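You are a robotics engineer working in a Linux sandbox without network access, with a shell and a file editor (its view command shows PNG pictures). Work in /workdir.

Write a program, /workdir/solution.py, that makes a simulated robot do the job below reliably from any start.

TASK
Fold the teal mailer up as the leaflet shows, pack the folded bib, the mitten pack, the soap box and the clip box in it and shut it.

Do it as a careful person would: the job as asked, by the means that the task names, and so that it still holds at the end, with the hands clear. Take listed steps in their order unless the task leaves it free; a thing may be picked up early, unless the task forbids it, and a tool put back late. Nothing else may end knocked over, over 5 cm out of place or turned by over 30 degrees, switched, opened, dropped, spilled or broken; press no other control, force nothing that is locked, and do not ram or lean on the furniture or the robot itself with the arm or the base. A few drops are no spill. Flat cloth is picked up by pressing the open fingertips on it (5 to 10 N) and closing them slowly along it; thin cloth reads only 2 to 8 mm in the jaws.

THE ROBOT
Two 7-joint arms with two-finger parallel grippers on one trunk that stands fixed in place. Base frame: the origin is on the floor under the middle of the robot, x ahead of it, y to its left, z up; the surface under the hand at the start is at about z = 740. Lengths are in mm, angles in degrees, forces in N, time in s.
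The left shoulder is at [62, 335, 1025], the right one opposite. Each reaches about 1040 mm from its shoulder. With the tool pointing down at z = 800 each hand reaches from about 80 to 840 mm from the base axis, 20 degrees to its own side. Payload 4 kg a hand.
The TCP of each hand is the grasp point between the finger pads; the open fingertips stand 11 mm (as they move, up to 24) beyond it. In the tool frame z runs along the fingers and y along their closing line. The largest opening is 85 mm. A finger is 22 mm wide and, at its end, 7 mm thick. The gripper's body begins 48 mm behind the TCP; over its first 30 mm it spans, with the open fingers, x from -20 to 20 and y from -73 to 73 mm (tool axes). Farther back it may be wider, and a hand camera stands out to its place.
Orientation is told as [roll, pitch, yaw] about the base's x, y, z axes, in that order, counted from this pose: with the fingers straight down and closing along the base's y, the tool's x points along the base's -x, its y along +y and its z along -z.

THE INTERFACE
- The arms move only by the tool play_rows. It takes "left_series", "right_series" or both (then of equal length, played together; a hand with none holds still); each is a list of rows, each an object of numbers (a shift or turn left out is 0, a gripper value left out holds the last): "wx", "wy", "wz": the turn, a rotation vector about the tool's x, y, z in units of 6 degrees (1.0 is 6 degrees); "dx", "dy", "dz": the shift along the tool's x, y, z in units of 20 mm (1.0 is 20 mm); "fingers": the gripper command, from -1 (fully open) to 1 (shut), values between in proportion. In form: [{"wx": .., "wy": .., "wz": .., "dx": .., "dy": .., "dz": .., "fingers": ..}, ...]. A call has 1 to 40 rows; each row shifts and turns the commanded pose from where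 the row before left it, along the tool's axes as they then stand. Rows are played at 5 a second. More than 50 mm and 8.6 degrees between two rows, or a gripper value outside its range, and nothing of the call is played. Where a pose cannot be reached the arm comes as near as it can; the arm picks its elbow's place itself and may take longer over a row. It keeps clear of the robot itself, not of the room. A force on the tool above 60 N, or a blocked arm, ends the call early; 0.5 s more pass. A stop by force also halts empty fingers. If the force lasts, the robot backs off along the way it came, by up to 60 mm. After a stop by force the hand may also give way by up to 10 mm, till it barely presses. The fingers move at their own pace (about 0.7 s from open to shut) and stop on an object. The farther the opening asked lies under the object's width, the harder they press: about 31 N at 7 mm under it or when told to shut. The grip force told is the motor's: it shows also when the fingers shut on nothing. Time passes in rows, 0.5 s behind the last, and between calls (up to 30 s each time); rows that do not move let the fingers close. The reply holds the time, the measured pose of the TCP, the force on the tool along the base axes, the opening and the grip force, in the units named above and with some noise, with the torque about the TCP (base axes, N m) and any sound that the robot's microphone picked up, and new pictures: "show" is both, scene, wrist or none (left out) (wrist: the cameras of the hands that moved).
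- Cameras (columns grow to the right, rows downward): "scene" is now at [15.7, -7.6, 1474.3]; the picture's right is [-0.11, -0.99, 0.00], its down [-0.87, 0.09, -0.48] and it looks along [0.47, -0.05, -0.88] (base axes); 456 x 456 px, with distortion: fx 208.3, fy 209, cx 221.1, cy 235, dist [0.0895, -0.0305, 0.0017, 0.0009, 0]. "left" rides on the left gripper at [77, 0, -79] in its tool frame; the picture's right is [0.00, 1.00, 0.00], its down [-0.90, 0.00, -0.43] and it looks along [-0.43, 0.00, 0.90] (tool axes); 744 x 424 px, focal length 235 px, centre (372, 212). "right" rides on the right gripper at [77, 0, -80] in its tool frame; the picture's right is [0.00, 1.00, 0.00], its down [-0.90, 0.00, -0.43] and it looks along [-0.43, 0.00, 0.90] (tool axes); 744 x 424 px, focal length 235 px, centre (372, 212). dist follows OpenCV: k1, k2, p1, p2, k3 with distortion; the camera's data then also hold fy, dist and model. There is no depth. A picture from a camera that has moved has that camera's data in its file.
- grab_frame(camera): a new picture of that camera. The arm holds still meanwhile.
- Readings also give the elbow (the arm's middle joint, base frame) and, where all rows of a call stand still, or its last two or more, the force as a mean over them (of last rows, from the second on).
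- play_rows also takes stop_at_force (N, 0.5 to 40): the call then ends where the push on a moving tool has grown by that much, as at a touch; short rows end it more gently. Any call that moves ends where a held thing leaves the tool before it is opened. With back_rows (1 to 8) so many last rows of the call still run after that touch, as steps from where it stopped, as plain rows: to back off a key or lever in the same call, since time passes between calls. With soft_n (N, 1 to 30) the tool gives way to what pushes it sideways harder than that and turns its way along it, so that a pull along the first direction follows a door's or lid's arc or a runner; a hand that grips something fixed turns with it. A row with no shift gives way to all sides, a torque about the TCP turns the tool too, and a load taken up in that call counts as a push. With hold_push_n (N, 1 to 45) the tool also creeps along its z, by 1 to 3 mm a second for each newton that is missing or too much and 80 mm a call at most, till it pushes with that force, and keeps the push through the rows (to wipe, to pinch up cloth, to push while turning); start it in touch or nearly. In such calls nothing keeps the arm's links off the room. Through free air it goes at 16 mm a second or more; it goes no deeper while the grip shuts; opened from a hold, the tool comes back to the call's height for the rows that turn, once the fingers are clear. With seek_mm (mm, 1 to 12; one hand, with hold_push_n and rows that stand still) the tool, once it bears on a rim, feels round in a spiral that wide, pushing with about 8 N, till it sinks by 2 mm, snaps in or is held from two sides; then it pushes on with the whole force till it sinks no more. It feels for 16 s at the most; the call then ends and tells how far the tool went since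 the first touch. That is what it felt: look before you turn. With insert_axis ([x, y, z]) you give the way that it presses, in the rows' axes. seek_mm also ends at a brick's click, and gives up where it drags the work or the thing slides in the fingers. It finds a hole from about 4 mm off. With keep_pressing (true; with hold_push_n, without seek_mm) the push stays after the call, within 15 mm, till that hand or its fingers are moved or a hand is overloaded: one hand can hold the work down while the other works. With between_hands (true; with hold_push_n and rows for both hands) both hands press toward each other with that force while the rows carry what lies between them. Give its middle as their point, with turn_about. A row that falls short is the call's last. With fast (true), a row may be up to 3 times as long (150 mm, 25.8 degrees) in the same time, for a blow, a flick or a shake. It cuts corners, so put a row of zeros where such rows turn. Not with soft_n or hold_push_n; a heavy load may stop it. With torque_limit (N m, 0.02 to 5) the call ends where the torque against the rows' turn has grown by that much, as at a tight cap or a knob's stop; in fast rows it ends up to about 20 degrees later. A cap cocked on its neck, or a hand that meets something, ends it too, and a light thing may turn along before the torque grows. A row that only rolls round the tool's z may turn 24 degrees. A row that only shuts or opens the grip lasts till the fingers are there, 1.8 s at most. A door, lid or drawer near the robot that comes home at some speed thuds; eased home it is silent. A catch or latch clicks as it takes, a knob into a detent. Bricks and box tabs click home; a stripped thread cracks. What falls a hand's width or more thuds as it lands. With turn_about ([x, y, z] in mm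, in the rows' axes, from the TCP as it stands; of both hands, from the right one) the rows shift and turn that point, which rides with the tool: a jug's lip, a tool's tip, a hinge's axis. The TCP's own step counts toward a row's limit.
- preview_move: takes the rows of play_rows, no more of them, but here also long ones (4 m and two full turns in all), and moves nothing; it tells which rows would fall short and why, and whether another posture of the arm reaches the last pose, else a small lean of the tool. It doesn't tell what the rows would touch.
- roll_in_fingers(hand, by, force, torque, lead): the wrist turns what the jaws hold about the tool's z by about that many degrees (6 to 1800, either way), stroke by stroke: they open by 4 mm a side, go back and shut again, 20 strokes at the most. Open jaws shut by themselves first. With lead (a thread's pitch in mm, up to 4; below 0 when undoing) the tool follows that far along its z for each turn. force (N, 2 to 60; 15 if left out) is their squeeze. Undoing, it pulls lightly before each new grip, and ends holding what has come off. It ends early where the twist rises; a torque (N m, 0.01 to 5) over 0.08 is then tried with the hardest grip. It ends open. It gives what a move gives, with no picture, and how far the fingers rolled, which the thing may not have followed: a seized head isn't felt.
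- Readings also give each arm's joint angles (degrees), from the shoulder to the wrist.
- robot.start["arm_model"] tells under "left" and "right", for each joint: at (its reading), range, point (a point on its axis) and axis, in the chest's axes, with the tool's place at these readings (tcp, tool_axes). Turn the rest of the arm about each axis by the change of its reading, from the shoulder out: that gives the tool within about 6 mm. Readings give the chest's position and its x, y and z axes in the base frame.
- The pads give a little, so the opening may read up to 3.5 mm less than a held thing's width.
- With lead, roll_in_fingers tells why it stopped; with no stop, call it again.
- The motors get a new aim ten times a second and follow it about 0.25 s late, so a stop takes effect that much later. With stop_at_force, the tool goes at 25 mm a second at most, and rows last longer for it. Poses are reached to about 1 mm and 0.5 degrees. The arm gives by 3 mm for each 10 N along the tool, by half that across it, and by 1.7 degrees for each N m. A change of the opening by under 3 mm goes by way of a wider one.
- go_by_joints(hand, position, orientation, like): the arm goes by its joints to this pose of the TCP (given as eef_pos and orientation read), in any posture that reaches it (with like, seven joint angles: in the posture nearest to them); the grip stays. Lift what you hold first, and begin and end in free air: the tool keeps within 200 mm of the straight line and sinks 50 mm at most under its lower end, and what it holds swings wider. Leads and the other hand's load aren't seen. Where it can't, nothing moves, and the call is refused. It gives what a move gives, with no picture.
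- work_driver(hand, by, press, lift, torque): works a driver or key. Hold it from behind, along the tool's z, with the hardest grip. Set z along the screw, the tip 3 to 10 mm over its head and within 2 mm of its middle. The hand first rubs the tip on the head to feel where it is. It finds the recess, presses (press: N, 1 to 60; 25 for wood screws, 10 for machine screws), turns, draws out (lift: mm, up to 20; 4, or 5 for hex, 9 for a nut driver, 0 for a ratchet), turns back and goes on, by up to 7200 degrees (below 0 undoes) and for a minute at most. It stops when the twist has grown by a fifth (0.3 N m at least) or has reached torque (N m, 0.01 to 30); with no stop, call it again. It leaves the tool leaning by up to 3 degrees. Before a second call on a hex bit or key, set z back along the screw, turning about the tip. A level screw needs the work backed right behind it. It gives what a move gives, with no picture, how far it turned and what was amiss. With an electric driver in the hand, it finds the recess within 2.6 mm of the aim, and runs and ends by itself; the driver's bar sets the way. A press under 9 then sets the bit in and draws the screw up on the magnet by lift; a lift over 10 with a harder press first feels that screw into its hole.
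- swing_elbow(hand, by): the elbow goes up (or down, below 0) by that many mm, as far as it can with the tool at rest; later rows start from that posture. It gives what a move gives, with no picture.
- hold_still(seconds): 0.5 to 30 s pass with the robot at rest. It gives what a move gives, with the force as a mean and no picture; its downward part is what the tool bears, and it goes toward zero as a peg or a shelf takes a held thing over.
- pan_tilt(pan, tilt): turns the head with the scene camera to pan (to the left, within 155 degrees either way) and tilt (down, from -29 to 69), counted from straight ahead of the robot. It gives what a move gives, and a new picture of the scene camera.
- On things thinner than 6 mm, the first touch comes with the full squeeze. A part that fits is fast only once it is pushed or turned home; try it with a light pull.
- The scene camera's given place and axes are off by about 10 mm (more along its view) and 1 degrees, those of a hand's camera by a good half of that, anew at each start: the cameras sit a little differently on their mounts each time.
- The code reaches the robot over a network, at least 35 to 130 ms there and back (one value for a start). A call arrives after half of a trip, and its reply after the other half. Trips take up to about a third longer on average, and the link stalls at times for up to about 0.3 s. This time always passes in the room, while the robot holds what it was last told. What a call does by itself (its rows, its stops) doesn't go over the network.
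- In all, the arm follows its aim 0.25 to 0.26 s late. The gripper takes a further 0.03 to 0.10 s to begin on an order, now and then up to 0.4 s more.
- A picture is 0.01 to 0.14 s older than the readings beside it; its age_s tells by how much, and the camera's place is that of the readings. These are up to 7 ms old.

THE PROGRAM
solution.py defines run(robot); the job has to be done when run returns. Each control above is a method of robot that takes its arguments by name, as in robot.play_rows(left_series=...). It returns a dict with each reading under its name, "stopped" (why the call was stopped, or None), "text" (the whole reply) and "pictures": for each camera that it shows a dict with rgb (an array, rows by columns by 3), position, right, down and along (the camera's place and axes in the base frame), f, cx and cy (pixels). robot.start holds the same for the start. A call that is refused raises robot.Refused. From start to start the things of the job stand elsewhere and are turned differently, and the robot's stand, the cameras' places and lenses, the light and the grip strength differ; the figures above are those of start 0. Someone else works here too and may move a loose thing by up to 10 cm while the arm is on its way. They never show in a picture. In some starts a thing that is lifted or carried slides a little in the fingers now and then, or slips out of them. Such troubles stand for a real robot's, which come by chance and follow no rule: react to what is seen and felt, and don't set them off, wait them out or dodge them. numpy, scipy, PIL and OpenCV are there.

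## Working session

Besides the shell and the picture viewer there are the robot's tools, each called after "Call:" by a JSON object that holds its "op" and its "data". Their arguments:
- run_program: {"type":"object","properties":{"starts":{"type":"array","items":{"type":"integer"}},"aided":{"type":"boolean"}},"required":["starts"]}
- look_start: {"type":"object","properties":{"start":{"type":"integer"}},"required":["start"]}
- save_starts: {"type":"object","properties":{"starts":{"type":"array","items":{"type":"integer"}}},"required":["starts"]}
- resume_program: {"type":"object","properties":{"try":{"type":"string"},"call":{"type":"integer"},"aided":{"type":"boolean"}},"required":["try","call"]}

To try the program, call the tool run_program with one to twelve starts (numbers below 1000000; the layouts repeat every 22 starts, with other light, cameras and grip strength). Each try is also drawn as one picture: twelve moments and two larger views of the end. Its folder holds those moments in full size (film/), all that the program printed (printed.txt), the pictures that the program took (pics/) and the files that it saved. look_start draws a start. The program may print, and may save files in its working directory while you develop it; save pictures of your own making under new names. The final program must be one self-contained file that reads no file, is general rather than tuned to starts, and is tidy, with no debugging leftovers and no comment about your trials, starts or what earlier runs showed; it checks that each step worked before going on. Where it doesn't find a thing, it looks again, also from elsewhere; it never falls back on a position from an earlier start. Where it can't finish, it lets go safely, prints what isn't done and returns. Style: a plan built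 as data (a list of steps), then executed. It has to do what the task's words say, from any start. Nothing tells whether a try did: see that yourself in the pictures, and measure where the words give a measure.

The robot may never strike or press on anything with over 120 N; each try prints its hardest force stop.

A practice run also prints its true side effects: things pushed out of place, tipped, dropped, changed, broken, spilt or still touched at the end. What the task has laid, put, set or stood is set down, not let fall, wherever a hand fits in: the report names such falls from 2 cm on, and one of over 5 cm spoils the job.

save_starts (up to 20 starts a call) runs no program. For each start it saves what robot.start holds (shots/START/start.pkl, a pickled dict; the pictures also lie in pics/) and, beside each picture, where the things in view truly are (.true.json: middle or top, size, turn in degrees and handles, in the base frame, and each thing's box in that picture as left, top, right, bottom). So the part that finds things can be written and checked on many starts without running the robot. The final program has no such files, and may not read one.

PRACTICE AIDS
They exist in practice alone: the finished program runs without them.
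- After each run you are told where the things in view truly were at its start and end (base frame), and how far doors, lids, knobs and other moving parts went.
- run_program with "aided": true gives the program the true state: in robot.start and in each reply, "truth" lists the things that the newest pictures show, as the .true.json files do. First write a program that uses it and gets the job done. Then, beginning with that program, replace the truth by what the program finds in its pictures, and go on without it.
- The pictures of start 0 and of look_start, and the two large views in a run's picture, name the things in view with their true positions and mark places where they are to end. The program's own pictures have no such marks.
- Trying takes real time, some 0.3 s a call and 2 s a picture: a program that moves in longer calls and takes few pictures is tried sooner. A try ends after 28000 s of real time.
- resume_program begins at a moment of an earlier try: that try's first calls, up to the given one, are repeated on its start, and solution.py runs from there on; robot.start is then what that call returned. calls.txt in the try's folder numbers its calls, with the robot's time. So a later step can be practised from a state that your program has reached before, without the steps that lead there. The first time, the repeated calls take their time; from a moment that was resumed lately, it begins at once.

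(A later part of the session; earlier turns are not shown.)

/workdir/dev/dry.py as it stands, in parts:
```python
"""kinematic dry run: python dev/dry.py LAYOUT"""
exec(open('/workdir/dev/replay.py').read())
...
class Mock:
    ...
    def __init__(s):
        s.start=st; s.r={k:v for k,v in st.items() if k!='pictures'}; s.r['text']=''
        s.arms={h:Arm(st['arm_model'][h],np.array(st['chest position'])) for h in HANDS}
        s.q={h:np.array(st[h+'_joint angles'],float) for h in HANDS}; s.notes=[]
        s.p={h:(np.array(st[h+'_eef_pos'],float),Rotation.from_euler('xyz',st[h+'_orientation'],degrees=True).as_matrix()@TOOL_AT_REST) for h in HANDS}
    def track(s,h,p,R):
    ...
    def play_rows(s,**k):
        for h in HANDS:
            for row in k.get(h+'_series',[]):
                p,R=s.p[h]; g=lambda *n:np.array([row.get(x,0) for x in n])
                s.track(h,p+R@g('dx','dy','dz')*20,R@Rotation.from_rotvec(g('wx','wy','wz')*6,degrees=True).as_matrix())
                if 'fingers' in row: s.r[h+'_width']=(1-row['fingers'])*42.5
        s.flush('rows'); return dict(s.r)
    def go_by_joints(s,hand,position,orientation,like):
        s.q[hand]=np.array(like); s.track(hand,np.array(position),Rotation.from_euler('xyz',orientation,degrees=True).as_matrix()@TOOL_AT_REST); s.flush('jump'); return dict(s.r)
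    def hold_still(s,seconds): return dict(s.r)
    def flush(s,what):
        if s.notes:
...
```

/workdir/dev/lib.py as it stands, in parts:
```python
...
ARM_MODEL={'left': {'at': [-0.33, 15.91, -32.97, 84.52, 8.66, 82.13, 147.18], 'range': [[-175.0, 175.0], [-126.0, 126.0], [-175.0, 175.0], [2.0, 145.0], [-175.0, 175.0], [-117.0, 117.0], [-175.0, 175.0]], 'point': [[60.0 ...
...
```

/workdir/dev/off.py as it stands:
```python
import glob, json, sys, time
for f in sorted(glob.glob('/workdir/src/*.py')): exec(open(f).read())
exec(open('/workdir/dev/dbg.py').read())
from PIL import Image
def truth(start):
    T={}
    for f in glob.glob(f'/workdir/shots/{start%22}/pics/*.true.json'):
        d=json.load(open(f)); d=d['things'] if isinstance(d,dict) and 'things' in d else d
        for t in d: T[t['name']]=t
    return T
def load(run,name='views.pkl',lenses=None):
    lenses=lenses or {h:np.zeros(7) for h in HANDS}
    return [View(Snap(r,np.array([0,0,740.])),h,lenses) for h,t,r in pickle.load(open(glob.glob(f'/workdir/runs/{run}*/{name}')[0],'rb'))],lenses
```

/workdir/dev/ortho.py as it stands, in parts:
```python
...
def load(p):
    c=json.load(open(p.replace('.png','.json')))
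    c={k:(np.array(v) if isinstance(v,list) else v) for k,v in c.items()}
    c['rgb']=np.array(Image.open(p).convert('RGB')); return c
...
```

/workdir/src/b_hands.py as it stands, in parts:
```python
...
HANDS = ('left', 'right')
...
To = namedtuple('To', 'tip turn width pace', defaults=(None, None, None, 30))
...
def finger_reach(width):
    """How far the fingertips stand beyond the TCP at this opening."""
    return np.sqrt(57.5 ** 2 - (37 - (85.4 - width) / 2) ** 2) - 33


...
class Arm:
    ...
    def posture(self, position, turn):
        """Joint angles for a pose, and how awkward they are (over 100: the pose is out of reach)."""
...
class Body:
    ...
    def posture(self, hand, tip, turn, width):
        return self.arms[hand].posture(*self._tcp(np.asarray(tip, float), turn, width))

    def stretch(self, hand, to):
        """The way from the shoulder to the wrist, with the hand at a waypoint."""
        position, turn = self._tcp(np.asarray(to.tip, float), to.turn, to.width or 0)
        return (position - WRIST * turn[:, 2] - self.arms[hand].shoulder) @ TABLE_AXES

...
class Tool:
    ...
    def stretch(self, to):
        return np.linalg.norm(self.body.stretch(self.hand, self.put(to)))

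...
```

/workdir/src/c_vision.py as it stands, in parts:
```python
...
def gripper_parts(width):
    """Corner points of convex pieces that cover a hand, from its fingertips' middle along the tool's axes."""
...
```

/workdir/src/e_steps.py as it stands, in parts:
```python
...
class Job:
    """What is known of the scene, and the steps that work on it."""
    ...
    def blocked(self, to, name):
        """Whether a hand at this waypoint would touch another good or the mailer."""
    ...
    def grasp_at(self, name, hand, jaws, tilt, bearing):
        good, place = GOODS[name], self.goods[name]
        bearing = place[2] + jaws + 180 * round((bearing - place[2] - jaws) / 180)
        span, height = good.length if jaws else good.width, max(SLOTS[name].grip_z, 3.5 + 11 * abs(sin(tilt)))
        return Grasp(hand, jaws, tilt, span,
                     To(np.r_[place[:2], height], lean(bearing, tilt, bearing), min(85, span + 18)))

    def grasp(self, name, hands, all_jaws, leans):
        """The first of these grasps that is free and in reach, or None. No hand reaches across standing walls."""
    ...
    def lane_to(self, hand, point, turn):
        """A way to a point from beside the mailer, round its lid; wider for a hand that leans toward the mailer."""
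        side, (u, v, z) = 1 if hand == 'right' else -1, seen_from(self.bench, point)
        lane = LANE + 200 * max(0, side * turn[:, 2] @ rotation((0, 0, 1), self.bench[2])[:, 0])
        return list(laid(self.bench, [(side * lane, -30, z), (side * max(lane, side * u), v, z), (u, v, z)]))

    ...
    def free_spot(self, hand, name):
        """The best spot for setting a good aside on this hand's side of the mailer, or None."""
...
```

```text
truly, at the end (base frame, mm): teal mailer middle [515.0, 34.0, 767.0], turned -91.0 degrees; folded bib middle [603.0, 438.0, 748.0], turned 95.0 degrees; teal mailer inside top [519.0, 34.0, 766.0], turned -91.0 degrees; mitten pack middle [714.0, 301.0, 748.0], turned 83.0 degrees; soap box middle [506.0, -314.0, 749.0], turned -2.0 degrees; clip box middle [581.0, -236.0, 748.0], turned -106.0 degrees; teal mailer left front ear middle [499.0, 134.0, 807.0], turned to 90.2 degrees (shut 90.0, open 0.0); teal mailer front wall middle [473.0, 35.0, 820.0], turned to 90.7 degrees (shut 90.0, open 0.0); teal mailer right inner wall middle [511.0, -170.0, 767.0], turned to -0.0 degrees (shut 90.0, open 0.0); teal mailer left outer wall middle [517.0, 169.0, 767.0], turned to 0.2 degrees (shut 90.0, open 0.0); teal mailer left back ear middle [567.0, 135.0, 782.0], turned to 86.5 degrees (shut 90.0, open 0.0); teal mailer right wall top middle [512.0, -136.0, 767.0], turned to -0.0 degrees (shut 90.0, open 0.0); teal mailer left wall top middle [518.0, 204.0, 767.0], turned to 0.0 degrees (shut 90.0, open 0.0); teal mailer right outer wall middle [512.0, -101.0, 767.0], turned to 0.1 degrees (shut 90.0, open 0.0); teal mailer back wall middle [588.0, 33.0, 768.0], turned to 79.6 degrees (shut 90.0, open 0.0); teal mailer left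 inner wall middle [519.0, 238.0, 767.0], turned to 0.1 degrees (shut 90.0, open 0.0)
truly, parts that move: teal mailer right inner wall turns from 90 (shut) to 0 (open) degrees: 0 at the start, 0 to 0 on the way, -0 at the end; teal mailer right wall top turns from 90 (shut) to 0 (open) degrees: 0 at the start, 0 to 0 on the way, -0 at the end; teal mailer right outer wall turns from 90 (shut) to 0 (open) degrees: -0 at the start, -0 to 0.8 on the way, 0.1 at the end; teal mailer right back ear turns from 90 (shut) to 0 (open) degrees: 0 at the start, -37.8 to 149.5 on the way, 84.1 at the end; teal mailer right front ear turns from 90 (shut) to 0 (open) degrees: -0 at the start, -0 to 151.9 on the way, 90.2 at the end; teal mailer right lid wing turns from 90 (shut) to 0 (open) degrees: 0 at the start, 0 to 0.3 on the way, 0.2 at the end; teal mailer left front ear turns from 90 (shut) to 0 (open) degrees: -0 at the start, -0 to 151.4 on the way, 90.2 at the end; teal mailer back wall turns from 90 (shut) to 0 (open) degrees: -0 at the start, -0 to 150.3 on the way, 79.6 at the end
11 raise the right side wall TROUBLE the right hand was stopped: stopped in row 14 (right hand): the force on the tool passed its limit at 60 N (the readings are from after the stop); the commanded pose is now the measured one

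start 86: the program ran to its end; ended at 1500 s after 521 calls; force stops 0; side effects: none; picture: runs/081_start86/film.png
truly, at the start (base frame, mm): teal mailer middle [562.0, -1.0, 741.0], turned -89.0 degrees; folded bib middle [711.0, 230.0, 748.0], turned -142.0 degrees; teal mailer inside top [566.0, -1.0, 743.0], turned -89.0 degrees; mitten pack middle [543.0, 352.0, 748.0], turned -77.0 degrees; soap box middle [512.0, -411.0, 749.0], turned 149.0 degrees; clip box middle [699.0, -221.0, 748.0], turned 49.0 degrees; teal mailer right inner wall middle [567.0, -205.0, 741.0], turned to 0.0 degrees (shut 90.0, open 0.0); teal mailer right wall top middle [566.0, -171.0, 741.0], turned to 0.0 degrees (shut 90.0, open 0.0); teal mailer right front ear middle [474.0, -130.0, 741.0], turned to -0.0 degrees (shut 90.0, open 0.0); teal mailer right outer wall middle [565.0, -136.0, 741.0], turned to -0.0 degrees (shut 90.0, open 0.0); teal mailer left inner wall middle [556.0, 203.0, 741.0], turned to 0.0 degrees (shut 90.0, open 0.0); teal mailer left wall top middle [557.0, 169.0, 741.0], turned to 0.0 degrees (shut 90.0, open 0.0); teal mailer left front ear middle [468.0, 124.0, 741.0], turned to -0.0 degrees (shut 90.0, open 0.0); teal mailer left outer wall middle [558.0, 134.0, 741.0], turned to -0.0 degrees (shut 90.0, open 0.0); teal mailer right back ear middle [656.0, -125.0, 741.0], turned to 0.0 degrees (shut 90.0, open 0.0); teal mailer left back ear middle [649.0, 129.0, 741.0], turned to 0.0 degrees (shut 90.0, open 0.0)
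truly, at the end (base frame, mm): teal mailer middle [523.0, -12.0, 741.0], turned -91.0 degrees; folded bib middle [531.0, 48.0, 751.0], turned 173.0 degrees; teal mailer inside top [527.0, -12.0, 743.0], turned -91.0 degrees; mitten pack middle [525.0, -73.0, 751.0], turned -176.0 degrees; soap box middle [551.0, -13.0, 752.0], turned -91.0 degrees; clip box middle [505.0, -12.0, 751.0], turned 88.0 degrees; teal mailer left wall top middle [524.0, 88.0, 804.0], turned to 90.9 degrees (shut 90.0, open 0.0); teal mailer right wall top middle [521.0, -112.0, 805.0], turned to 90.4 degrees (shut 90.0, open 0.0); teal mailer left outer wall middle [524.0, 92.0, 773.0], turned to 89.6 degrees (shut 90.0, open 0.0); teal mailer right outer wall middle [521.0, -115.0, 773.0], turned to 89.6 degrees (shut 90.0, open 0.0); teal mailer left lid wing middle [524.0, 80.0, 779.0], turned to 89.0 degrees (shut 90.0, open 0.0); teal mailer right front ear middle [485.0, -111.0, 774.0], turned to 89.5 degrees (shut 90.0, open 0.0); teal mailer right lid wing middle [521.0, -102.0, 779.0], turned to 94.5 degrees (shut 90.0, open 0.0); teal mailer right inner wall middle [521.0, -108.0, 773.0], turned to 89.0 degrees (shut 90.0, open 0.0); teal mailer lid middle [523.0, -12.0, 802.0], turned to 91.0 degrees (shut 90.0, open 0.0); teal mailer back wall middle [582.0, -13.0, 773.0], turned to 91.2 degrees (shut 90.0, open 0.0)
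truly, parts that move: teal mailer right inner wall turns from 90 (shut) to 0 (open) degrees: 0 at the start, 0 to 109.9 on the way, 89 at the end; teal mailer right wall top turns from 90 (shut) to 0 (open) degrees: 0 at the start, 0 to 99.2 on the way, 90.4 at the end; teal mailer right front ear turns from 90 (shut) to 0 (open) degrees: -0 at the start, -0 to 151.5 on the way, 89.5 at the end; teal mailer right outer wall turns from 90 (shut) to 0 (open) degrees: -0 at the start, -0 to 90.3 on the way, 89.6 at the end; teal mailer left inner wall turns from 90 (shut) to 0 (open) degrees: 0 at the start, 0 to 109.5 on the way, 88.5 at the end; teal mailer left wall top turns from 90 (shut) to 0 (open) degrees: 0 at the start, -0.5 to 99.1 on the way, 90.9 at the end; teal mailer left front ear turns from 90 (shut) to 0 (open) degrees: -0 at the start, -0 to 151.2 on the way, 89.6 at the end; teal mailer left outer wall turns from 90 (shut) to 0 (open) degrees: -0 at the start, -0 to 90.4 on the way, 89.6 at the end
done 1791s

start 87: the program ran to its end; ended at 1470 s after 501 calls; force stops 0; side effects: none; picture: runs/081_start87/film.png
truly, at the start (base frame, mm): teal mailer middle [506.0, -135.0, 741.0], turned -82.0 degrees; folded bib middle [402.0, 174.0, 748.0], turned -82.0 degrees; teal mailer inside top [510.0, -134.0, 743.0], turned -82.0 degrees; mitten pack middle [562.0, 287.0, 748.0], turned 49.0 degrees; soap box middle [472.0, -468.0, 749.0], turned -4.0 degrees; clip box middle [672.0, -353.0, 748.0], turned -4.0 degrees; teal mailer right wall top middle [530.0, -303.0, 741.0], turned to 0.0 degrees (shut 90.0, open 0.0); teal mailer right inner wall middle [535.0, -337.0, 741.0], turned to 0.0 degrees (shut 90.0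, open 0.0); teal mailer right outer wall middle [525.0, -268.0, 741.0], turned to -0.0 degrees (shut 90.0, open 0.0); teal mailer right back ear middle [614.0, -248.0, 741.0], turned to 0.0 degrees (shut 90.0, open 0.0); teal mailer right front ear middle [434.0, -273.0, 741.0], turned to -0.0 degrees (shut 90.0, open 0.0); teal mailer right lid wing middle [704.0, -223.0, 741.0], turned to 0.0 degrees (shut 90.0, open 0.0); teal mailer left inner wall middle [478.0, 67.0, 741.0], turned to 0.0 degrees (shut 90.0, open 0.0); teal mailer back wall middle [598.0, -122.0, 741.0], turned to -0.0 degrees (shut 90.0, open 0.0); teal mailer left wall top middle [482.0, 33.0, 741.0], turned to 0.0 degrees (shut 90.0, open 0.0); teal mailer front wall middle [416.0, -148.0, 741.0], turned to 0.0 degrees (shut 90.0, open 0.0)
truly, at the end (base frame, mm): teal mailer middle [518.0, -10.0, 741.0], turned -93.0 degrees; folded bib middle [528.0, 53.0, 751.0], turned 175.0 degrees; teal mailer inside top [522.0, -10.0, 743.0], turned -93.0 degrees; mitten pack middle [527.0, -69.0, 751.0], turned 0.0 degrees; soap box middle [547.0, -9.0, 752.0], turned 87.0 degrees; clip box middle [500.0, -10.0, 751.0], turned 87.0 degrees; teal mailer left wall top middle [523.0, 90.0, 805.0], turned to 89.1 degrees (shut 90.0, open 0.0); teal mailer right wall top middle [514.0, -110.0, 805.0], turned to 90.2 degrees (shut 90.0, open 0.0); teal mailer left outer wall middle [523.0, 94.0, 773.0], turned to 89.6 degrees (shut 90.0, open 0.0); teal mailer right outer wall middle [514.0, -113.0, 773.0], turned to 89.6 degrees (shut 90.0, open 0.0); teal mailer left lid wing middle [522.0, 80.0, 779.0], turned to 94.0 degrees (shut 90.0, open 0.0); teal mailer right lid wing middle [514.0, -100.0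, 779.0], turned to 95.4 degrees (shut 90.0, open 0.0); teal mailer right inner wall middle [514.0, -106.0, 773.0], turned to 89.2 degrees (shut 90.0, open 0.0); teal mailer right front ear middle [480.0, -108.0, 772.0], turned to 89.5 degrees (shut 90.0, open 0.0); teal mailer lid middle [518.0, -10.0, 802.0], turned to 91.0 degrees (shut 90.0, open 0.0); teal mailer back wall middle [578.0, -13.0, 773.0], turned to 91.2 degrees (shut 90.0, open 0.0)
truly, parts that move: teal mailer right wall top turns from 90 (shut) to 0 (open) degrees: 0 at the start, 0 to 99.5 on the way, 90.2 at the end; teal mailer right inner wall turns from 90 (shut) to 0 (open) degrees: 0 at the start, 0 to 109.6 on the way, 89.2 at the end; teal mailer right outer wall turns from 90 (shut) to 0 (open) degrees: -0 at the start, -0 to 90.4 on the way, 89.6 at the end; teal mailer right back ear turns from 90 (shut) to 0 (open) degrees: 0 at the start, -43.4 to 151.2 on the way, 89.5 at the end; teal mailer right front ear turns from 90 (shut) to 0 (open) degrees: -0 at the start, -0 to 151.2 on the way, 89.5 at the end; teal mailer right lid wing turns from 90 (shut) to 0 (open) degrees: 0 at the start, 0 to 162.3 on the way, 95.4 at the end; teal mailer left inner wall turns from 90 (shut) to 0 (open) degrees: 0 at the start, 0 to 108.4 on the way, 90.3 at the end; teal mailer back wall turns from 90 (shut) to 0 (open) degrees: -0 at the start, -0 to 151.7 on the way, 91.2 at the end
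done 1769s

start 88: the program ran to its end; ended at 1535 s after 492 calls; force stops 0; side effects: none; picture: runs/081_start88/film.png
truly, at the start (base frame, mm): teal mailer middle [590.0, -63.0, 741.0], turned -107.0 degrees; folded bib middle [553.0, 210.0, 748.0], turned -49.0 degrees; teal mailer inside top [594.0, -64.0, 743.0], turned -107.0 degrees; mitten pack middle [537.0, 321.0, 748.0], turned 35.0 degrees; soap box middle [542.0, -471.0, 749.0], turned 72.0 degrees; clip box middle [746.0, -412.0, 748.0], turned 40.0 degrees; teal mailer right inner wall middle [530.0, -258.0, 741.0], turned to 0.0 degrees (shut 90.0, open 0.0); teal mailer right wall top middle [540.0, -225.0, 741.0], turned to 0.0 degrees (shut 90.0, open 0.0); teal mailer left front ear middle [541.0, 85.0, 741.0], turned to -0.0 degrees (shut 90.0, open 0.0); teal mailer right front ear middle [466.0, -157.0, 741.0], turned to -0.0 degrees (shut 90.0, open 0.0); teal mailer right outer wall middle [550.0, -192.0, 741.0], turned to -0.0 degrees (shut 90.0, open 0.0); teal mailer right back ear middle [640.0, -211.0, 741.0], turned to 0.0 degrees (shut 90.0, open 0.0); teal mailer front wall middle [503.0, -36.0, 741.0], turned to 0.0 degrees (shut 90.0, open 0.0); teal mailer left wall top middle [640.0, 99.0, 741.0], turned to 0.0 degrees (shut 90.0, open 0.0); teal mailer left inner wall middle [650.0, 132.0, 741.0], turned to 0.0 degrees (shut 90.0, open 0.0); teal mailer left outer wall middle [630.0, 66.0, 741.0], turned to -0.0 degrees (shut 90.0, open 0.0)
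truly, at the end (base frame, mm): teal mailer middle [516.0, -27.0, 741.0], turned -90.0 degrees; folded bib middle [525.0, 32.0, 751.0], turned 175.0 degrees; teal mailer inside top [520.0, -27.0, 743.0], turned -90.0 degrees; mitten pack middle [525.0, -88.0, 751.0], turned 5.0 degrees; soap box middle [545.0, -27.0, 752.0], turned -89.0 degrees; clip box middle [498.0, -27.0, 751.0], turned 92.0 degrees; teal mailer right wall top middle [517.0, -127.0, 804.0], turned to 91.1 degrees (shut 90.0, open 0.0); teal mailer left wall top middle [516.0, 73.0, 804.0], turned to 92.2 degrees (shut 90.0, open 0.0); teal mailer right outer wall middle [517.0, -131.0, 773.0], turned to 89.6 degrees (shut 90.0, open 0.0); teal mailer left outer wall middle [516.0, 76.0, 773.0], turned to 89.6 degrees (shut 90.0, open 0.0); teal mailer right lid wing middle [517.0, -120.0, 779.0], turned to 89.0 degrees (shut 90.0, open 0.0); teal mailer right front ear middle [480.0, -128.0, 774.0], turned to 89.5 degrees (shut 90.0, open 0.0); teal mailer right inner wall middle [517.0, -124.0, 773.0], turned to 88.3 degrees (shut 90.0, open 0.0); teal mailer left lid wing middle [516.0, 63.0, 779.0], turned to 95.4 degrees (shut 90.0, open 0.0); teal mailer left inner wall middle [516.0, 69.0, 773.0], turned to 87.1 degrees (shut 90.0, open 0.0); teal mailer lid middle [516.0, -27.0, 802.0], turned to 90.9 degrees (shut 90.0, open 0.0)
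truly, parts that move: teal mailer right inner wall turns from 90 (shut) to 0 (open) degrees: 0 at the start, 0 to 109.4 on the way, 88.3 at the end; teal mailer right wall top turns from 90 (shut) to 0 (open) degrees: 0 at the start, -0.1 to 99.2 on the way, 91.1 at the end; teal mailer left front ear turns from 90 (shut) to 0 (open) degrees: -0 at the start, -0 to 157.2 on the way, 89.7 at the end; teal mailer right front ear turns from 90 (shut) to 0 (open) degrees: -0 at the start, -0 to 152.3 on the way, 89.5 at the end; teal mailer right outer wall turns from 90 (shut) to 0 (open) degrees: -0 at the start, -0 to 90.4 on the way, 89.6 at the end; teal mailer right back ear turns from 90 (shut) to 0 (open) degrees: 0 at the start, -43.2 to 150.5 on the way, 89.5 at the end; teal mailer front wall turns from 90 (shut) to 0 (open) degrees: 0 at the start, 0 to 89.7 on the way, 84.9 at the end; teal mailer left wall top turns from 90 (shut) to 0 (open) degrees: 0 at the start, -0.5 to 99.1 on the way, 92.2 at the end
done 1755s

start 89: the program ran to its end; ended at 1673 s after 556 calls; force stops 0; side effects: none; picture: runs/081_start89/film.png
truly, at the start (base frame, mm): teal mailer middle [592.0, -10.0, 741.0], turned -126.0 degrees; folded bib middle [777.0, 321.0, 748.0], turned -109.0 degrees; teal mailer inside top [596.0, -13.0, 743.0], turned -126.0 degrees; mitten pack middle [556.0, 374.0, 748.0], turned -51.0 degrees; soap box middle [564.0, -260.0, 749.0], turned -29.0 degrees; clip box middle [558.0, -345.0, 748.0], turned -23.0 degrees; teal mailer right inner wall middle [474.0, -176.0, 741.0], turned to 0.0 degrees (shut 90.0, open 0.0); teal mailer right back ear middle [592.0, -166.0, 741.0], turned to 0.0 degrees (shut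 90.0, open 0.0); teal mailer right wall top middle [494.0, -148.0, 741.0], turned to 0.0 degrees (shut 90.0, open 0.0); teal mailer right lid wing middle [674.0, -211.0, 741.0], turned to 0.0 degrees (shut 90.0, open 0.0); teal mailer right outer wall middle [514.0, -120.0, 741.0], turned to -0.0 degrees (shut 90.0, open 0.0); teal mailer right front ear middle [445.0, -61.0, 741.0], turned to -0.0 degrees (shut 90.0, open 0.0); teal mailer back wall middle [667.0, -64.0, 741.0], turned to -0.0 degrees (shut 90.0, open 0.0); teal mailer lid middle [741.0, -116.0, 741.0], turned to -0.0 degrees (shut 90.0, open 0.0); teal mailer front wall middle [518.0, 43.0, 741.0], turned to 0.0 degrees (shut 90.0, open 0.0); teal mailer left front ear middle [592.0, 146.0, 741.0], turned to -0.0 degrees (shut 90.0, open 0.0)
truly, at the end (base frame, mm): teal mailer middle [515.0, 35.0, 741.0], turned -90.0 degrees; folded bib middle [522.0, 95.0, 751.0], turned 175.0 degrees; teal mailer inside top [519.0, 35.0, 743.0], turned -90.0 degrees; mitten pack middle [521.0, -27.0, 751.0], turned -176.0 degrees; soap box middle [545.0, 34.0, 752.0], turned 89.0 degrees; clip box middle [498.0, 34.0, 751.0], turned 90.0 degrees; teal mailer left wall top middle [516.0, 135.0, 805.0], turned to 89.7 degrees (shut 90.0, open 0.0); teal mailer right wall top middle [515.0, -65.0, 805.0], turned to 89.9 degrees (shut 90.0, open 0.0); teal mailer left outer wall middle [516.0, 138.0, 773.0], turned to 89.6 degrees (shut 90.0, open 0.0); teal mailer right outer wall middle [515.0, -69.0, 773.0], turned to 89.6 degrees (shut 90.0, open 0.0); teal mailer right lid wing middle [515.0, -58.0, 779.0], turned to 89.0 degrees (shut 90.0, open 0.0); teal mailer left lid wing middle [516.0, 125.0, 779.0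], turned to 95.4 degrees (shut 90.0, open 0.0); teal mailer left inner wall middle [516.0, 131.0, 774.0], turned to 89.6 degrees (shut 90.0, open 0.0); teal mailer right front ear middle [479.0, -65.0, 773.0], turned to 89.5 degrees (shut 90.0, open 0.0); teal mailer right inner wall middle [515.0, -62.0, 774.0], turned to 89.4 degrees (shut 90.0, open 0.0); teal mailer lid middle [516.0, 35.0, 802.0], turned to 91.0 degrees (shut 90.0, open 0.0)
truly, parts that move: teal mailer right inner wall turns from 90 (shut) to 0 (open) degrees: 0 at the start, 0 to 109.4 on the way, 89.4 at the end; teal mailer right back ear turns from 90 (shut) to 0 (open) degrees: 0 at the start, -42.6 to 149.5 on the way, 89.5 at the end; teal mailer right wall top turns from 90 (shut) to 0 (open) degrees: 0 at the start, -0.1 to 99.4 on the way, 89.9 at the end; teal mailer right lid wing turns from 90 (shut) to 0 (open) degrees: 0 at the start, 0 to 149.5 on the way, 89 at the end; teal mailer right outer wall turns from 90 (shut) to 0 (open) degrees: -0 at the start, -0 to 90.4 on the way, 89.6 at the end; teal mailer right front ear turns from 90 (shut) to 0 (open) degrees: -0 at the start, -0 to 155.9 on the way, 89.5 at the end; teal mailer back wall turns from 90 (shut) to 0 (open) degrees: -0 at the start, -0 to 151.5 on the way, 91.2 at the end; teal mailer lid turns from 90 (shut) to 0 (open) degrees: -0 at the start, -5.6 to 91 on the way, 91 at the end
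done 1992s

start 90: the program ran to its end; ended at 1475 s after 502 calls; force stops 0; side effects: none; picture: runs/081_start90/film.png
truly, at the start (base frame, mm): teal mailer middle [525.0, 111.0, 741.0], turned -96.0 degrees; folded bib middle [780.0, 312.0, 748.0], turned 17.0 degrees; teal mailer inside top [529.0, 111.0, 743.0], turned -96.0 degrees; mitten pack middle [753.0, 444.0, 748.0], turned 39.0 degrees; soap box middle [781.0, -232.0, 749.0], turned 75.0 degrees; clip box middle [684.0, -184.0, 748.0], turned -49.0 degrees; teal mailer left inner wall middle [545.0, 314.0, 741.0], turned to 0.0 degrees (shut 90.0, open 0.0); teal mailer left wall top middle [542.0, 280.0, 741.0], turned to 0.0 degrees (shut 90.0, open 0.0); teal mailer left outer wall middle [538.0, 246.0, 741.0], turned to -0.0 degrees (shut 90.0, open 0.0); teal mailer left front ear middle [447.0, 246.0, 741.0], turned to -0.0 degrees (shut 90.0, open 0.0); teal mailer left back ear middle [628.0, 229.0, 741.0], turned to 0.0 degrees (shut 90.0, open 0.0); teal mailer right inner wall middle [505.0, -92.0, 741.0], turned to 0.0 degrees (shut 90.0, open 0.0); teal mailer right wall top middle [508.0, -58.0, 741.0], turned to 0.0 degrees (shut 90.0, open 0.0); teal mailer right front ear middle [422.0, -6.0, 741.0], turned to -0.0 degrees (shut 90.0, open 0.0); teal mailer right outer wall middle [512.0, -23.0, 741.0], turned to -0.0 degrees (shut 90.0, open 0.0); teal mailer front wall middle [434.0, 120.0, 741.0], turned to 0.0 degrees (shut 90.0, open 0.0)
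truly, at the end (base frame, mm): teal mailer middle [522.0, 59.0, 741.0], turned -89.0 degrees; folded bib middle [536.0, 118.0, 751.0], turned -4.0 degrees; teal mailer inside top [526.0, 59.0, 743.0], turned -89.0 degrees; mitten pack middle [530.0, -1.0, 751.0], turned 7.0 degrees; soap box middle [548.0, 62.0, 752.0], turned 88.0 degrees; clip box middle [506.0, 60.0, 751.0], turned 91.0 degrees; teal mailer left wall top middle [520.0, 159.0, 805.0], turned to 89.5 degrees (shut 90.0, open 0.0); teal mailer right wall top middle [523.0, -41.0, 805.0], turned to 89.1 degrees (shut 90.0, open 0.0); teal mailer left outer wall middle [520.0, 163.0, 773.0], turned to 89.6 degrees (shut 90.0, open 0.0); teal mailer right outer wall middle [523.0, -44.0, 773.0], turned to 89.6 degrees (shut 90.0, open 0.0); teal mailer left lid wing middle [521.0, 149.0, 779.0], turned to 93.9 degrees (shut 90.0, open 0.0); teal mailer right lid wing middle [523.0, -31.0, 779.0], turned to 94.0 degrees (shut 90.0, open 0.0); teal mailer right inner wall middle [523.0, -37.0, 774.0], turned to 90.2 degrees (shut 90.0, open 0.0); teal mailer right front ear middle [489.0, -42.0, 772.0], turned to 89.5 degrees (shut 90.0, open 0.0); teal mailer lid middle [522.0, 59.0, 802.0], turned to 91.0 degrees (shut 90.0, open 0.0); blue plug middle [582.0, -505.0, 746.0], turned -90.0 degrees
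truly, parts that move: teal mailer left inner wall turns from 90 (shut) to 0 (open) degrees: 0 at the start, 0 to 109.5 on the way, 89.8 at the end; teal mailer left wall top turns from 90 (shut) to 0 (open) degrees: 0 at the start, -0.5 to 99.3 on the way, 89.5 at the end; teal mailer left outer wall turns from 90 (shut) to 0 (open) degrees: -0 at the start, -0.3 to 90.4 on the way, 89.6 at the end; teal mailer left front ear turns from 90 (shut) to 0 (open) degrees: -0 at the start, -0 to 150.2 on the way, 89.5 at the end; teal mailer left back ear turns from 90 (shut) to 0 (open) degrees: 0 at the start, -27.8 to 144.8 on the way, 89.5 at the end; teal mailer right inner wall turns from 90 (shut) to 0 (open) degrees: 0 at the start, 0 to 109.7 on the way, 90.2 at the end; teal mailer right wall top turns from 90 (shut) to 0 (open) degrees: 0 at the start, -0.1 to 99.2 on the way, 89.1 at the end; teal mailer right front ear turns from 90 (shut) to 0 (open) degrees: -0 at the start, -0 to 146.9 on the way, 89.5 at the end
done 1656s

start 92: the program ran to its end; ended at 1570 s after 558 calls; force stops 0; side effects: none; picture: runs/081_start92/film.png
truly, at the start (base frame, mm): teal mailer middle [521.0, 4.0, 741.0], turned -104.0 degrees; folded bib middle [800.0, 197.0, 748.0], turned 98.0 degrees; teal mailer inside top [524.0, 3.0, 743.0], turned -104.0 degrees; mitten pack middle [625.0, 332.0, 748.0], turned -22.0 degrees; soap box middle [503.0, -457.0, 749.0], turned -31.0 degrees; clip box middle [572.0, -364.0, 748.0], turned 160.0 degrees; teal mailer right inner wall middle [470.0, -194.0, 741.0], turned to 0.0 degrees (shut 90.0, open 0.0); teal mailer right wall top middle [478.0, -161.0, 741.0], turned to 0.0 degrees (shut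 90.0, open 0.0); teal mailer left front ear middle [464.0, 149.0, 741.0], turned to -0.0 degrees (shut 90.0, open 0.0); teal mailer right outer wall middle [487.0, -127.0, 741.0], turned to -0.0 degrees (shut 90.0, open 0.0); teal mailer right back ear middle [577.0, -142.0, 741.0], turned to 0.0 degrees (shut 90.0, open 0.0); teal mailer front wall middle [432.0, 27.0, 741.0], turned to 0.0 degrees (shut 90.0, open 0.0); teal mailer left outer wall middle [554.0, 134.0, 741.0], turned to -0.0 degrees (shut 90.0, open 0.0); teal mailer left wall top middle [563.0, 168.0, 741.0], turned to 0.0 degrees (shut 90.0, open 0.0); teal mailer right front ear middle [401.0, -97.0, 741.0], turned to -0.0 degrees (shut 90.0, open 0.0); teal mailer left inner wall middle [572.0, 201.0, 741.0], turned to 0.0 degrees (shut 90.0, open 0.0)
truly, at the end (base frame, mm): teal mailer middle [518.0, -10.0, 741.0], turned -88.0 degrees; folded bib middle [526.0, 50.0, 751.0], turned -4.0 degrees; teal mailer inside top [522.0, -10.0, 743.0], turned -88.0 degrees; mitten pack middle [519.0, -71.0, 751.0], turned -176.0 degrees; soap box middle [547.0, -9.0, 752.0], turned 91.0 degrees; clip box middle [502.0, -8.0, 751.0], turned -89.0 degrees; teal mailer left wall top middle [515.0, 91.0, 804.0], turned to 92.0 degrees (shut 90.0, open 0.0); teal mailer right wall top middle [521.0, -110.0, 805.0], turned to 89.1 degrees (shut 90.0, open 0.0); teal mailer left outer wall middle [515.0, 94.0, 773.0], turned to 89.6 degrees (shut 90.0, open 0.0); teal mailer right outer wall middle [521.0, -113.0, 773.0], turned to 89.6 degrees (shut 90.0, open 0.0); teal mailer left lid wing middle [515.0, 81.0, 779.0], turned to 93.1 degrees (shut 90.0, open 0.0); teal mailer left inner wall middle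 [515.0, 87.0, 773.0], turned to 87.3 degrees (shut 90.0, open 0.0); teal mailer right front ear middle [485.0, -111.0, 773.0], turned to 89.5 degrees (shut 90.0, open 0.0); teal mailer right inner wall middle [521.0, -106.0, 774.0], turned to 90.2 degrees (shut 90.0, open 0.0); teal mailer right lid wing middle [521.0, -99.0, 779.0], turned to 95.4 degrees (shut 90.0, open 0.0); teal mailer lid middle [518.0, -10.0, 802.0], turned to 90.9 degrees (shut 90.0, open 0.0)
truly, parts that move: teal mailer right inner wall turns from 90 (shut) to 0 (open) degrees: 0 at the start, 0 to 108.7 on the way, 90.2 at the end; teal mailer right wall top turns from 90 (shut) to 0 (open) degrees: 0 at the start, 0 to 99.4 on the way, 89.1 at the end; teal mailer left front ear turns from 90 (shut) to 0 (open) degrees: -0 at the start, -0 to 150.5 on the way, 89.7 at the end; teal mailer right outer wall turns from 90 (shut) to 0 (open) degrees: -0 at the start, -0 to 90.4 on the way, 89.6 at the end; teal mailer right back ear turns from 90 (shut) to 0 (open) degrees: 0 at the start, -33.7 to 149.3 on the way, 89.5 at the end; teal mailer front wall turns from 90 (shut) to 0 (open) degrees: 0 at the start, 0 to 90.1 on the way, 86.3 at the end; teal mailer left outer wall turns from 90 (shut) to 0 (open) degrees: -0 at the start, -1.2 to 90.4 on the way, 89.6 at the end; teal mailer left wall top turns from 90 (shut) to 0 (open) degrees: 0 at the start, -0.4 to 99.3 on the way, 92 at the end
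done 1871s
```

```bash
cd /workdir; awk "/^STEP 10 /{f=1} f" runs/081_start85/log.txt | cut -c1-160; awk "/^STEP 11 /{f=1;next} /^STEP/{f=0} f" runs/081_start89/log.txt | cut -c1-130; tail -8 runs/081_start85/calls.txt; ls runs/081_start85/film; grep GOOD runs/081_start113/log.txt runs/081_start135/log.txt | grep mitten | cut -c1-100
```

```text
STEP 10 fold the right front ear in call 168 real 719s
170 581s play r tip[170.5  37.3 290.4] F[-0.2  0.1 -0.4] w0.0 j7 142 oF[0.3 0.5 1.5] 
171 586s go_b r tip[133.4 -90.2 276. ] F[-0.4 -0.5  0.3] w0.0 j7 68 oF[0.7 0.4 0.5] 
172 587s play r tip[134.8 -91.1 130. ] F[-0.2  0.7  0.5] w0.0 j7 64 oF[-0.6  0.1  1.7] 
173 596s play r tip[ 69.5 -28.9  38.6] F[-0.1  1.5  0.1] w0.0 j7 97 oF[ 1.  -0.4  1. ] 
175 615s play r tip[136.2 -22.5 128.9] F[ 0.4  0.3 -0.6] w0.0 j7 74 oF[-0.8 -0.1  0.1] 
176 617s play r tip[137.3 -22.4 275.9] F[-0.1  0.2  0.1] w0.0 j7 78 oF[-0.4 -0.1  0.5] 
177 619s play r tip[137.1 -22.7 275.2] F[ 0.2 -0.6  0.4] w85.3 j7 78 oF[-0.7  0.   1.3] 
178 623s go_b r tip[170.2  37.8 289.9] F[-0.1 -1.4  0.8] w85.3 j7 141 oF[-1.5  0.2  1.4] 
   179 FIT True sup 0.96/559 [-34.8 507.7  -1.5] err t Fr=91 Ba=79 RFE=92 RBE=86 LFE=93 LBE=89 (1.1s)
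STEP 11 raise the right side wall call 178 real 795s
180 626s play r tip[169.8  36.9 289.7] F[-0.5 -0.  -0.1] w0.0 j7 142 oF[0.4 0.6 1.3] 
181 629s go_b r tip[264.7 -40.2 283.9] F[-0.4 -1.1  1. ] w0.0 j7 116 oF[-0.3 -0.9  1.7] 
182 633s play l tip[ 73.4 -33.8  83.9] F[0.3 0.6 1.2] w2.7 j7 -123 oF[ 0.8 -0.5 -0.7] 
183 636s play r tip[250.1 -40.2   8.6] F[0.5 0.  3.2] w0.0 j7 140 oF[0.1 0.5 1.7] stops so far: 1, the hardest at 60 N | stopped in row 14 (right hand): the for
TROUBLE the right hand was stopped: stopped in row 14 (right hand): the force on the tool passed its limit at 60 N (the readings are from after the stop); the c
195 740s play r tip[169.8  36.9 289.5] F[1.  0.4 0.3] w0.0 j7 144 oF[ 0.4 -0.1  0.9] 
196 743s go_b r tip[265.1 -40.  283.6] F[0.4 0.4 0.5] w0.0 j7 115 oF[-0.1 -0.2  0.9] 
197 746s play l tip[ 73.  -34.8  85.3] F[-0.8  0.3  0.6] w2.9 j7 -123 oF[-0.4  0.2  0.5] 
198 750s play r tip[209.  -37.6  38.1] F[3.4 0.3 0.3] w0.0 j7 132 oF[ 1.9 -1.   1.4] 
199 753s play l tip[ 72.9 -60.7  37.7] F[1.  0.8 1.8] w3.4 j7 -139 oF[ 1.  -0.5 -0.3] 
200 760s play r tip[249.3 -27.2 150. ] F[-0.4 -0.6  0.7] w0.0 j7 118 oF[-0.5  0.5  0.9] 
201 762s play r tip[248.2 -26.1 283.8] F[ 0.2  0.5 -0.5] w0.0 j7 107 oF[0.2 0.4 0.6] 
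202 764s play r tip[247.9 -27.6 283.3] F[-0.  -0.3  0.1] w85.1 j7 107 oF[-0.8  0.3  0.4] 
203 767s go_b r tip[169.8  36.7 289.7] F[0.2 0.4 0. ] w85.1 j7 144 oF[ 0.  -0.5  0. ] 
   204 FIT True sup 0.91/487 [-39.9 511.3   0.1] err t Fr=90 Ba=78 RFE=93 RBE=86 RO=41 LFE=96 LBE=93 (1.3s)
176 617.0 s play_rows
177 618.6 s play_rows
178 622.7 s go_by_joints
179 622.8 s grab_frame
180 625.6 s play_rows
181 629.1 s go_by_joints
182 632.6 s play_rows
183 635.8 s play_rows
00_0s.png
01_35s.png
02_55s.png
03_81s.png
04_113s.png
05_149s.png
06_179s.png
07_228s.png
08_313s.png
09_431s.png
10_514s.png
11_636s.png
runs/081_start113/log.txt:   8 GOOD mitten pack [412.7 885.3 -47.3] 0.44 err
runs/081_start113/log.txt:   352 GOOD mitten pack [418.1 885.1 -36.4] 0.61 err
runs/081_start135/log.txt:   9 GOOD mitten pack [419.5 888.9 -35.7] 0.61 err
runs/081_start135/log.txt:   23 GOOD mitten pack [418.2 886.6 -35.7] 0.61 err
runs/081_start135/log.txt:   366 GOOD mitten pack [419.1 883.6 -35.5] 0.51 err
runs/081_start135/log.txt:   382 GOOD mitten pack [681.5 576.5 180.6] 0.63 err
runs/081_start135/log.txt:   399 GOOD mitten pack [304.9 517.   91.4] 0.46 err
runs/081_start135/log.txt:   416 GOOD mitten pack [341.2 518.8  96. ] 0.49 err
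```

View /workdir/runs/081_start85/film.png

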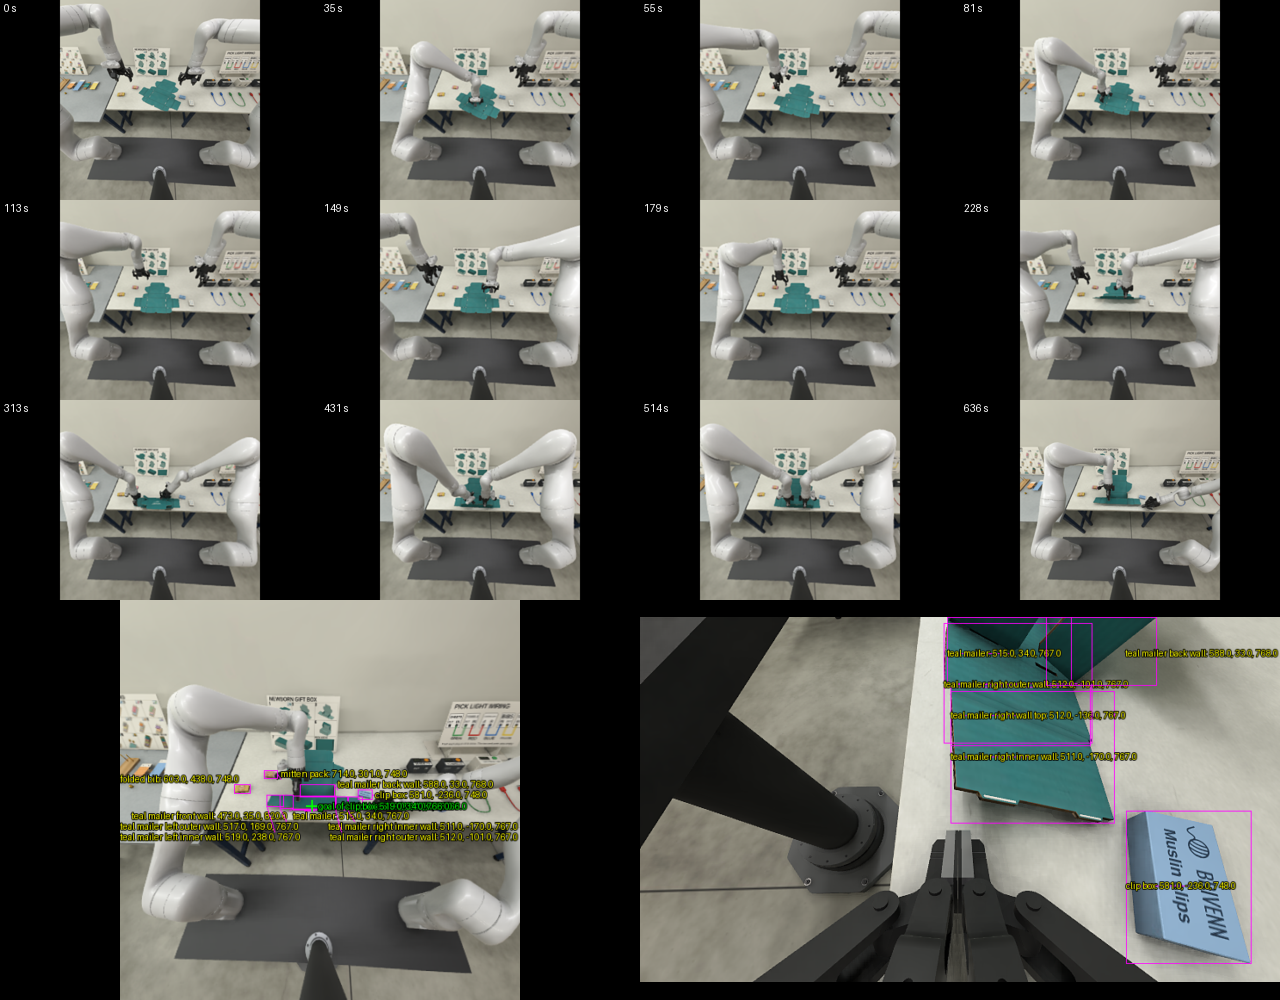

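```bash
cd /workdir; python - <<'P'
s=open('dev/dry.py').read()
s=s.replace("""                if 'fingers' in row: s.r[h+'_width']=(1-row['fingers'])*42.5
""","""                if 'fingers' in row: s.r[h+'_width']=(1-row['fingers'])*42.5
                p,R=s.p[h]; w=s.r[h+'_width']; tip=p+R[:,2]*finger_reach(w); parts=gripper_parts(w)
                fing=np.array([(x,y,0) for x in(-11,11) for y in(-w/2-7,w/2+7)])
                lo=[(tip+q@R.T)[:,2].min()-job.body.origin[2] for q in [fing]+parts[:2]+[np.vstack([parts[i] for i in(3,4,6,7)])]]
                if (lo[0]<4.5 or min(lo[1:])<8) and 'hold_push_n' not in k: s.low.append(np.round(lo,1).tolist())
""").replace("s.notes=[]\n        s.p","s.notes=[]; s.low=[]\n        s.p").replace("        s.notes=[]\nrobot","""        if s.low: print('    LOW','/'.join([f.name for f in traceback.extract_stack()[:-2] if f.name not in('go','call','<module>','jump')][-2:]),len(s.low),np.min(s.low,0))
        s.notes=[]; s.low=[]
robot""")
open('dev/dry.py','w').write(s)
P
python dev/dry.py 19 420 2>&1 | grep -E "LOW|^[0-9]|Error|Trouble" | uniq | grep -B1 LOW | grep -v "^--" | cut -c1-110; python - <<'P'
exec(open('/workdir/dev/replay.py').read())
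st=pickle.load(open('/workdir/shots/3/start.pkl','rb')); st.setdefault('arm_model',ARM_MODEL)
class R: start=st
job=Job(R); d=pickle.load(open('runs/081_start113/s19.pkl','rb')); job.__dict__.update(d['job'])
name='mitten pack'
for pl in ([418.1,885.1,-36.4],[418.2,886.6,-35.7],[422,888,-35]):
    job.goods[name]=np.array(pl); print(pl,job.grasp(name,HANDS,(0,90),(0,12,-12,24,-24,36,-36)) is not None, job.free_spot('right',name))
    for jaws in (0,90):
      for about in (0,180):
        for tilt in (12,-12,24,-24,36,-36,45,-45):
            g=job.grasp_at(name,'right',jaws,tilt,150+about); tip,turn,w,_=g.to
            pts=[*job.lane_to('right',tip-80*turn[:,2],turn),tip]
            S=[round(np.linalg.norm(job.body.stretch('right',To(p,turn,w)))) for p in pts]
            if max(S)<735: print('  ',jaws,about,tilt,S,[(round(c),round(q[6]),round(q[5])) for q,c in (job.body.posture('right',p,turn,w) for p in pts)],job.blocked(g.to,name))
P
```

```text
2 slide the blank to the table edge [-16. 575. -27.] [-40. 503.   0.] [-40. 510.   0.] {'folded bib': array([-
    LOW come_down/touch 1 [ 2.5 61.5 81.5 10.5]
4 crease the front and back walls [-40. 503.   0.]
    LOW come_down/touch 1 [-0.4 47.6 52.4  6.3]
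    LOW crease_walls/seize_front_edge 7 [-16.5  36.4  63.7  -9.6]
    LOW crease_walls/unpin 1 [ 3.4 51.4 56.2 10.1]
    LOW come_down/touch 1 [ 2.5 61.5 81.5 10.5]
11 raise the right side wall [-40. 510.   0.]
    LOW raise_side 6 [-4.9 14.7 18.4 -2.8]
13 raise the left side wall [-40. 510.   0.]
    LOW raise_side 6 [-4.9 14.7 18.4 -2.8]
[418.1, 885.1, -36.4] False [684. 572.   0.]
   90 0 24 [381, 725, 701, 722] [(0, 104, 21), (1, 153, 65), (1, 131, 60), (1, 131, 64)] True
   90 0 36 [327, 662, 641, 676] [(0, 39, 24), (1, 125, 43), (0, 100, 50), (0, 106, 48)] True
   90 0 45 [293, 621, 605, 648] [(1, 18, 42), (1, 99, 29), (1, 78, 44), (1, 85, 40)] True
   90 180 -24 [381, 725, 701, 722] [(1, -67, 13), (1, -29, 67), (0, -53, 63), (0, -48, 62)] True
   90 180 -36 [327, 662, 641, 676] [(0, -143, 24), (0, -52, 39), (1, -77, 45), (1, -72, 44)] True
   90 180 -45 [293, 621, 605, 648] [(3, -35, -45), (1, -78, 23), (2, -100, 37), (1, -93, 35)] True
[418.2, 886.6, -35.7] False [684. 572.   0.]
   90 0 24 [380, 726, 701, 722] [(0, 105, 21), (1, 151, 68), (1, 132, 60), (1, 132, 64)] True
   90 0 36 [327, 662, 641, 676] [(0, 39, 24), (1, 126, 43), (0, 100, 50), (0, 106, 47)] True
   90 0 45 [293, 620, 604, 647] [(1, 19, 42), (1, 100, 28), (1, 78, 43), (1, 85, 40)] True
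   90 180 -24 [380, 726, 701, 722] [(1, -66, 13), (1, -23, 64), (0, -52, 63), (0, -47, 62)] True
   90 180 -36 [327, 662, 641, 676] [(0, -143, 24), (0, -51, 39), (1, -77, 45), (1, -71, 43)] True
   90 180 -45 [293, 620, 604, 647] [(3, -34, -46), (1, -77, 23), (2, -100, 36), (1, -93, 34)] True
[422, 888, -35] False [684. 572.   0.]
   90 0 24 [380, 726, 701, 723] [(0, 106, 20), (1, 152, 68), (1, 133, 60), (1, 133, 64)] True
   90 0 36 [326, 662, 640, 675] [(0, 39, 24), (1, 127, 43), (0, 101, 49), (0, 107, 47)] True
   90 0 45 [292, 620, 602, 647] [(1, 19, 42), (1, 100, 28), (1, 78, 42), (1, 86, 39)] True
   90 180 -24 [380, 726, 701, 723] [(1, -65, 13), (0, -27, 67), (0, -51, 63), (0, -45, 62)] True
   90 180 -36 [326, 662, 640, 675] [(0, -142, 24), (1, -50, 39), (1, -76, 44), (1, -70, 43)] True
   90 180 -45 [292, 620, 602, 647] [(3, -33, -46), (1, -77, 22), (1, -100, 35), (1, -92, 33)] True
```

```bash
cd /workdir; grep GOOD runs/081_start113/log.txt | head -8;  grep GOOD runs/081_start135/log.txt | head -12; cat dev/goods_bench.py | head -40; grep -h "GOOD soap" runs/08*/log.txt | awk '{print $(NF-1)}' | sort -n | tr '\n' ' '
```

```text
   8 GOOD folded bib [ 99.4 699.8  59.4] 0.68 err
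   8 GOOD mitten pack [412.7 885.3 -47.3] 0.44 err
   8 GOOD soap box [444.6 901.8 -40.1] 0.23 err
   8 GOOD clip box [552.9 299.7   1.9] 0.11 err
   10 GOOD clip box [567.7 278.9 -38.9] 0.79 err
   17 GOOD folded bib [102.5 700.6  59.4] 0.67 err
   304 GOOD folded bib [678.  570.7 179.3] 0.65 err
   323 GOOD folded bib [255.7 520.6  89.3] 0.39 err
   9 GOOD folded bib [100.7 699.9  60.6] 0.69 err
   9 GOOD mitten pack [419.5 888.9 -35.7] 0.61 err
   9 GOOD soap box [439.7 892.1  59.8] 0.19 err
   11 GOOD soap box [694.1 729.8 -30. ] 0.14 err
   23 GOOD folded bib [103.5 700.3  59.9] 0.73 err
   23 GOOD mitten pack [418.2 886.6 -35.7] 0.61 err
   23 GOOD soap box [691.6 205.  118.6] 0.48 err
   23 GOOD clip box [567.5 277.4 -38.7] 0.79 err
   28 GOOD folded bib [102.3 699.5  59.9] 0.67 err
   323 GOOD folded bib [679.2 571.5 180. ] 0.69 err
   339 GOOD folded bib [254.9 519.3  91.8] 0.43 err
   355 GOOD folded bib [222.1 519.3  84.2] 0.51 err
exec(open('/workdir/dev/replay.py').read())
import re as _re
cases=[]
for d in sorted(glob.glob('/workdir/runs/058_*')+glob.glob('/workdir/runs/067_*'))[int(sys.argv[2])::2]:
    run=d.split('/')[-1]; lines=open(d+'/log.txt').read().split('\n')
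    for i,l in enumerate(lines):
        m=_re.match(r'\s+(\d+) GOOD (\w+ \w+) ',l)
        if not m: continue
        n,name=int(m.group(1)),m.group(2)
        import os
        if os.path.exists(f'{d}/v{n-1:03d}.pkl'):
            ns=[k for k in range(n-6,n+1) if os.path.exists(f'{d}/v{k:03d}.pkl')][-4:]; kind='survey'
        else: ns=[n]; kind='box' if f' {n} FIT' in lines[i-1] else 'pre'
        cases.append((run,ns,name,kind))
cases=[c for c in cases if len(sys.argv)<4 or eval(sys.argv[3])]; out=[]
for run,ns,name,kind in cases:
    L=[loadv(run+'/../'+run,n) if 0 else None for n in ns]
    L=[]
    for n in ns:
        d=pickle.load(open(f'/workdir/runs/{run}/v{n:03d}.pkl','rb')); L.append(d)
    d=L[-1]; lenses=d['lenses']
    views=[View(Snap(x['reading'],x['origin']),x['hand'],lenses) for x in L]
    T={t['name']:t for x in L for t in x['reading'].get('truth',[])}
    if kind=='survey': p,s=find_good(views,name,(0,600),np.array([520,340]))
    elif kind=='box': p,s=find_good(views,name,d['place'],np.array([95,60]),CARD)
    else: p,s=find_good(views,name,d['goods'][name],np.array([125,125]))
    e=np.full(3,np.nan)
    if p is not None and name in T: e=p-tplace(T[name]); e[2]=wrap(e[2],180)
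    out.append((run,ns[-1],name,kind,s,e))
pickle.dump(out,open(f'/tmp/bench_{sys.argv[1]}_{sys.argv[2]}.pkl','wb'))
0.14 0.17 0.19 0.21 0.23 0.23 0.26 0.26 0.27 0.27 0.27 0.28 0.28 0.29 0.29 0.30 0.30 0.32 0.33 0.33 0.33 0.35 0.35 0.35 0.36 0.36 0.37 0.37 0.38 0.40 0.41 0.41 0.41 0.42 0.42 0.42 0.43 0.43 0.43 0.44 0.45 0.45 0.45 0.47 0.48 0.48 0.49 0.49 0.50 0.50 0.51 0.52 0.52 0.54 0.57 0.62 0.64 0.64 0.64 0.66 0.67 0.67 0.67 0.68 0.68 0.69 0.69 0.70 0.70 0.72 0.73 0.75 0.75 0.75 0.75 0.78 
```

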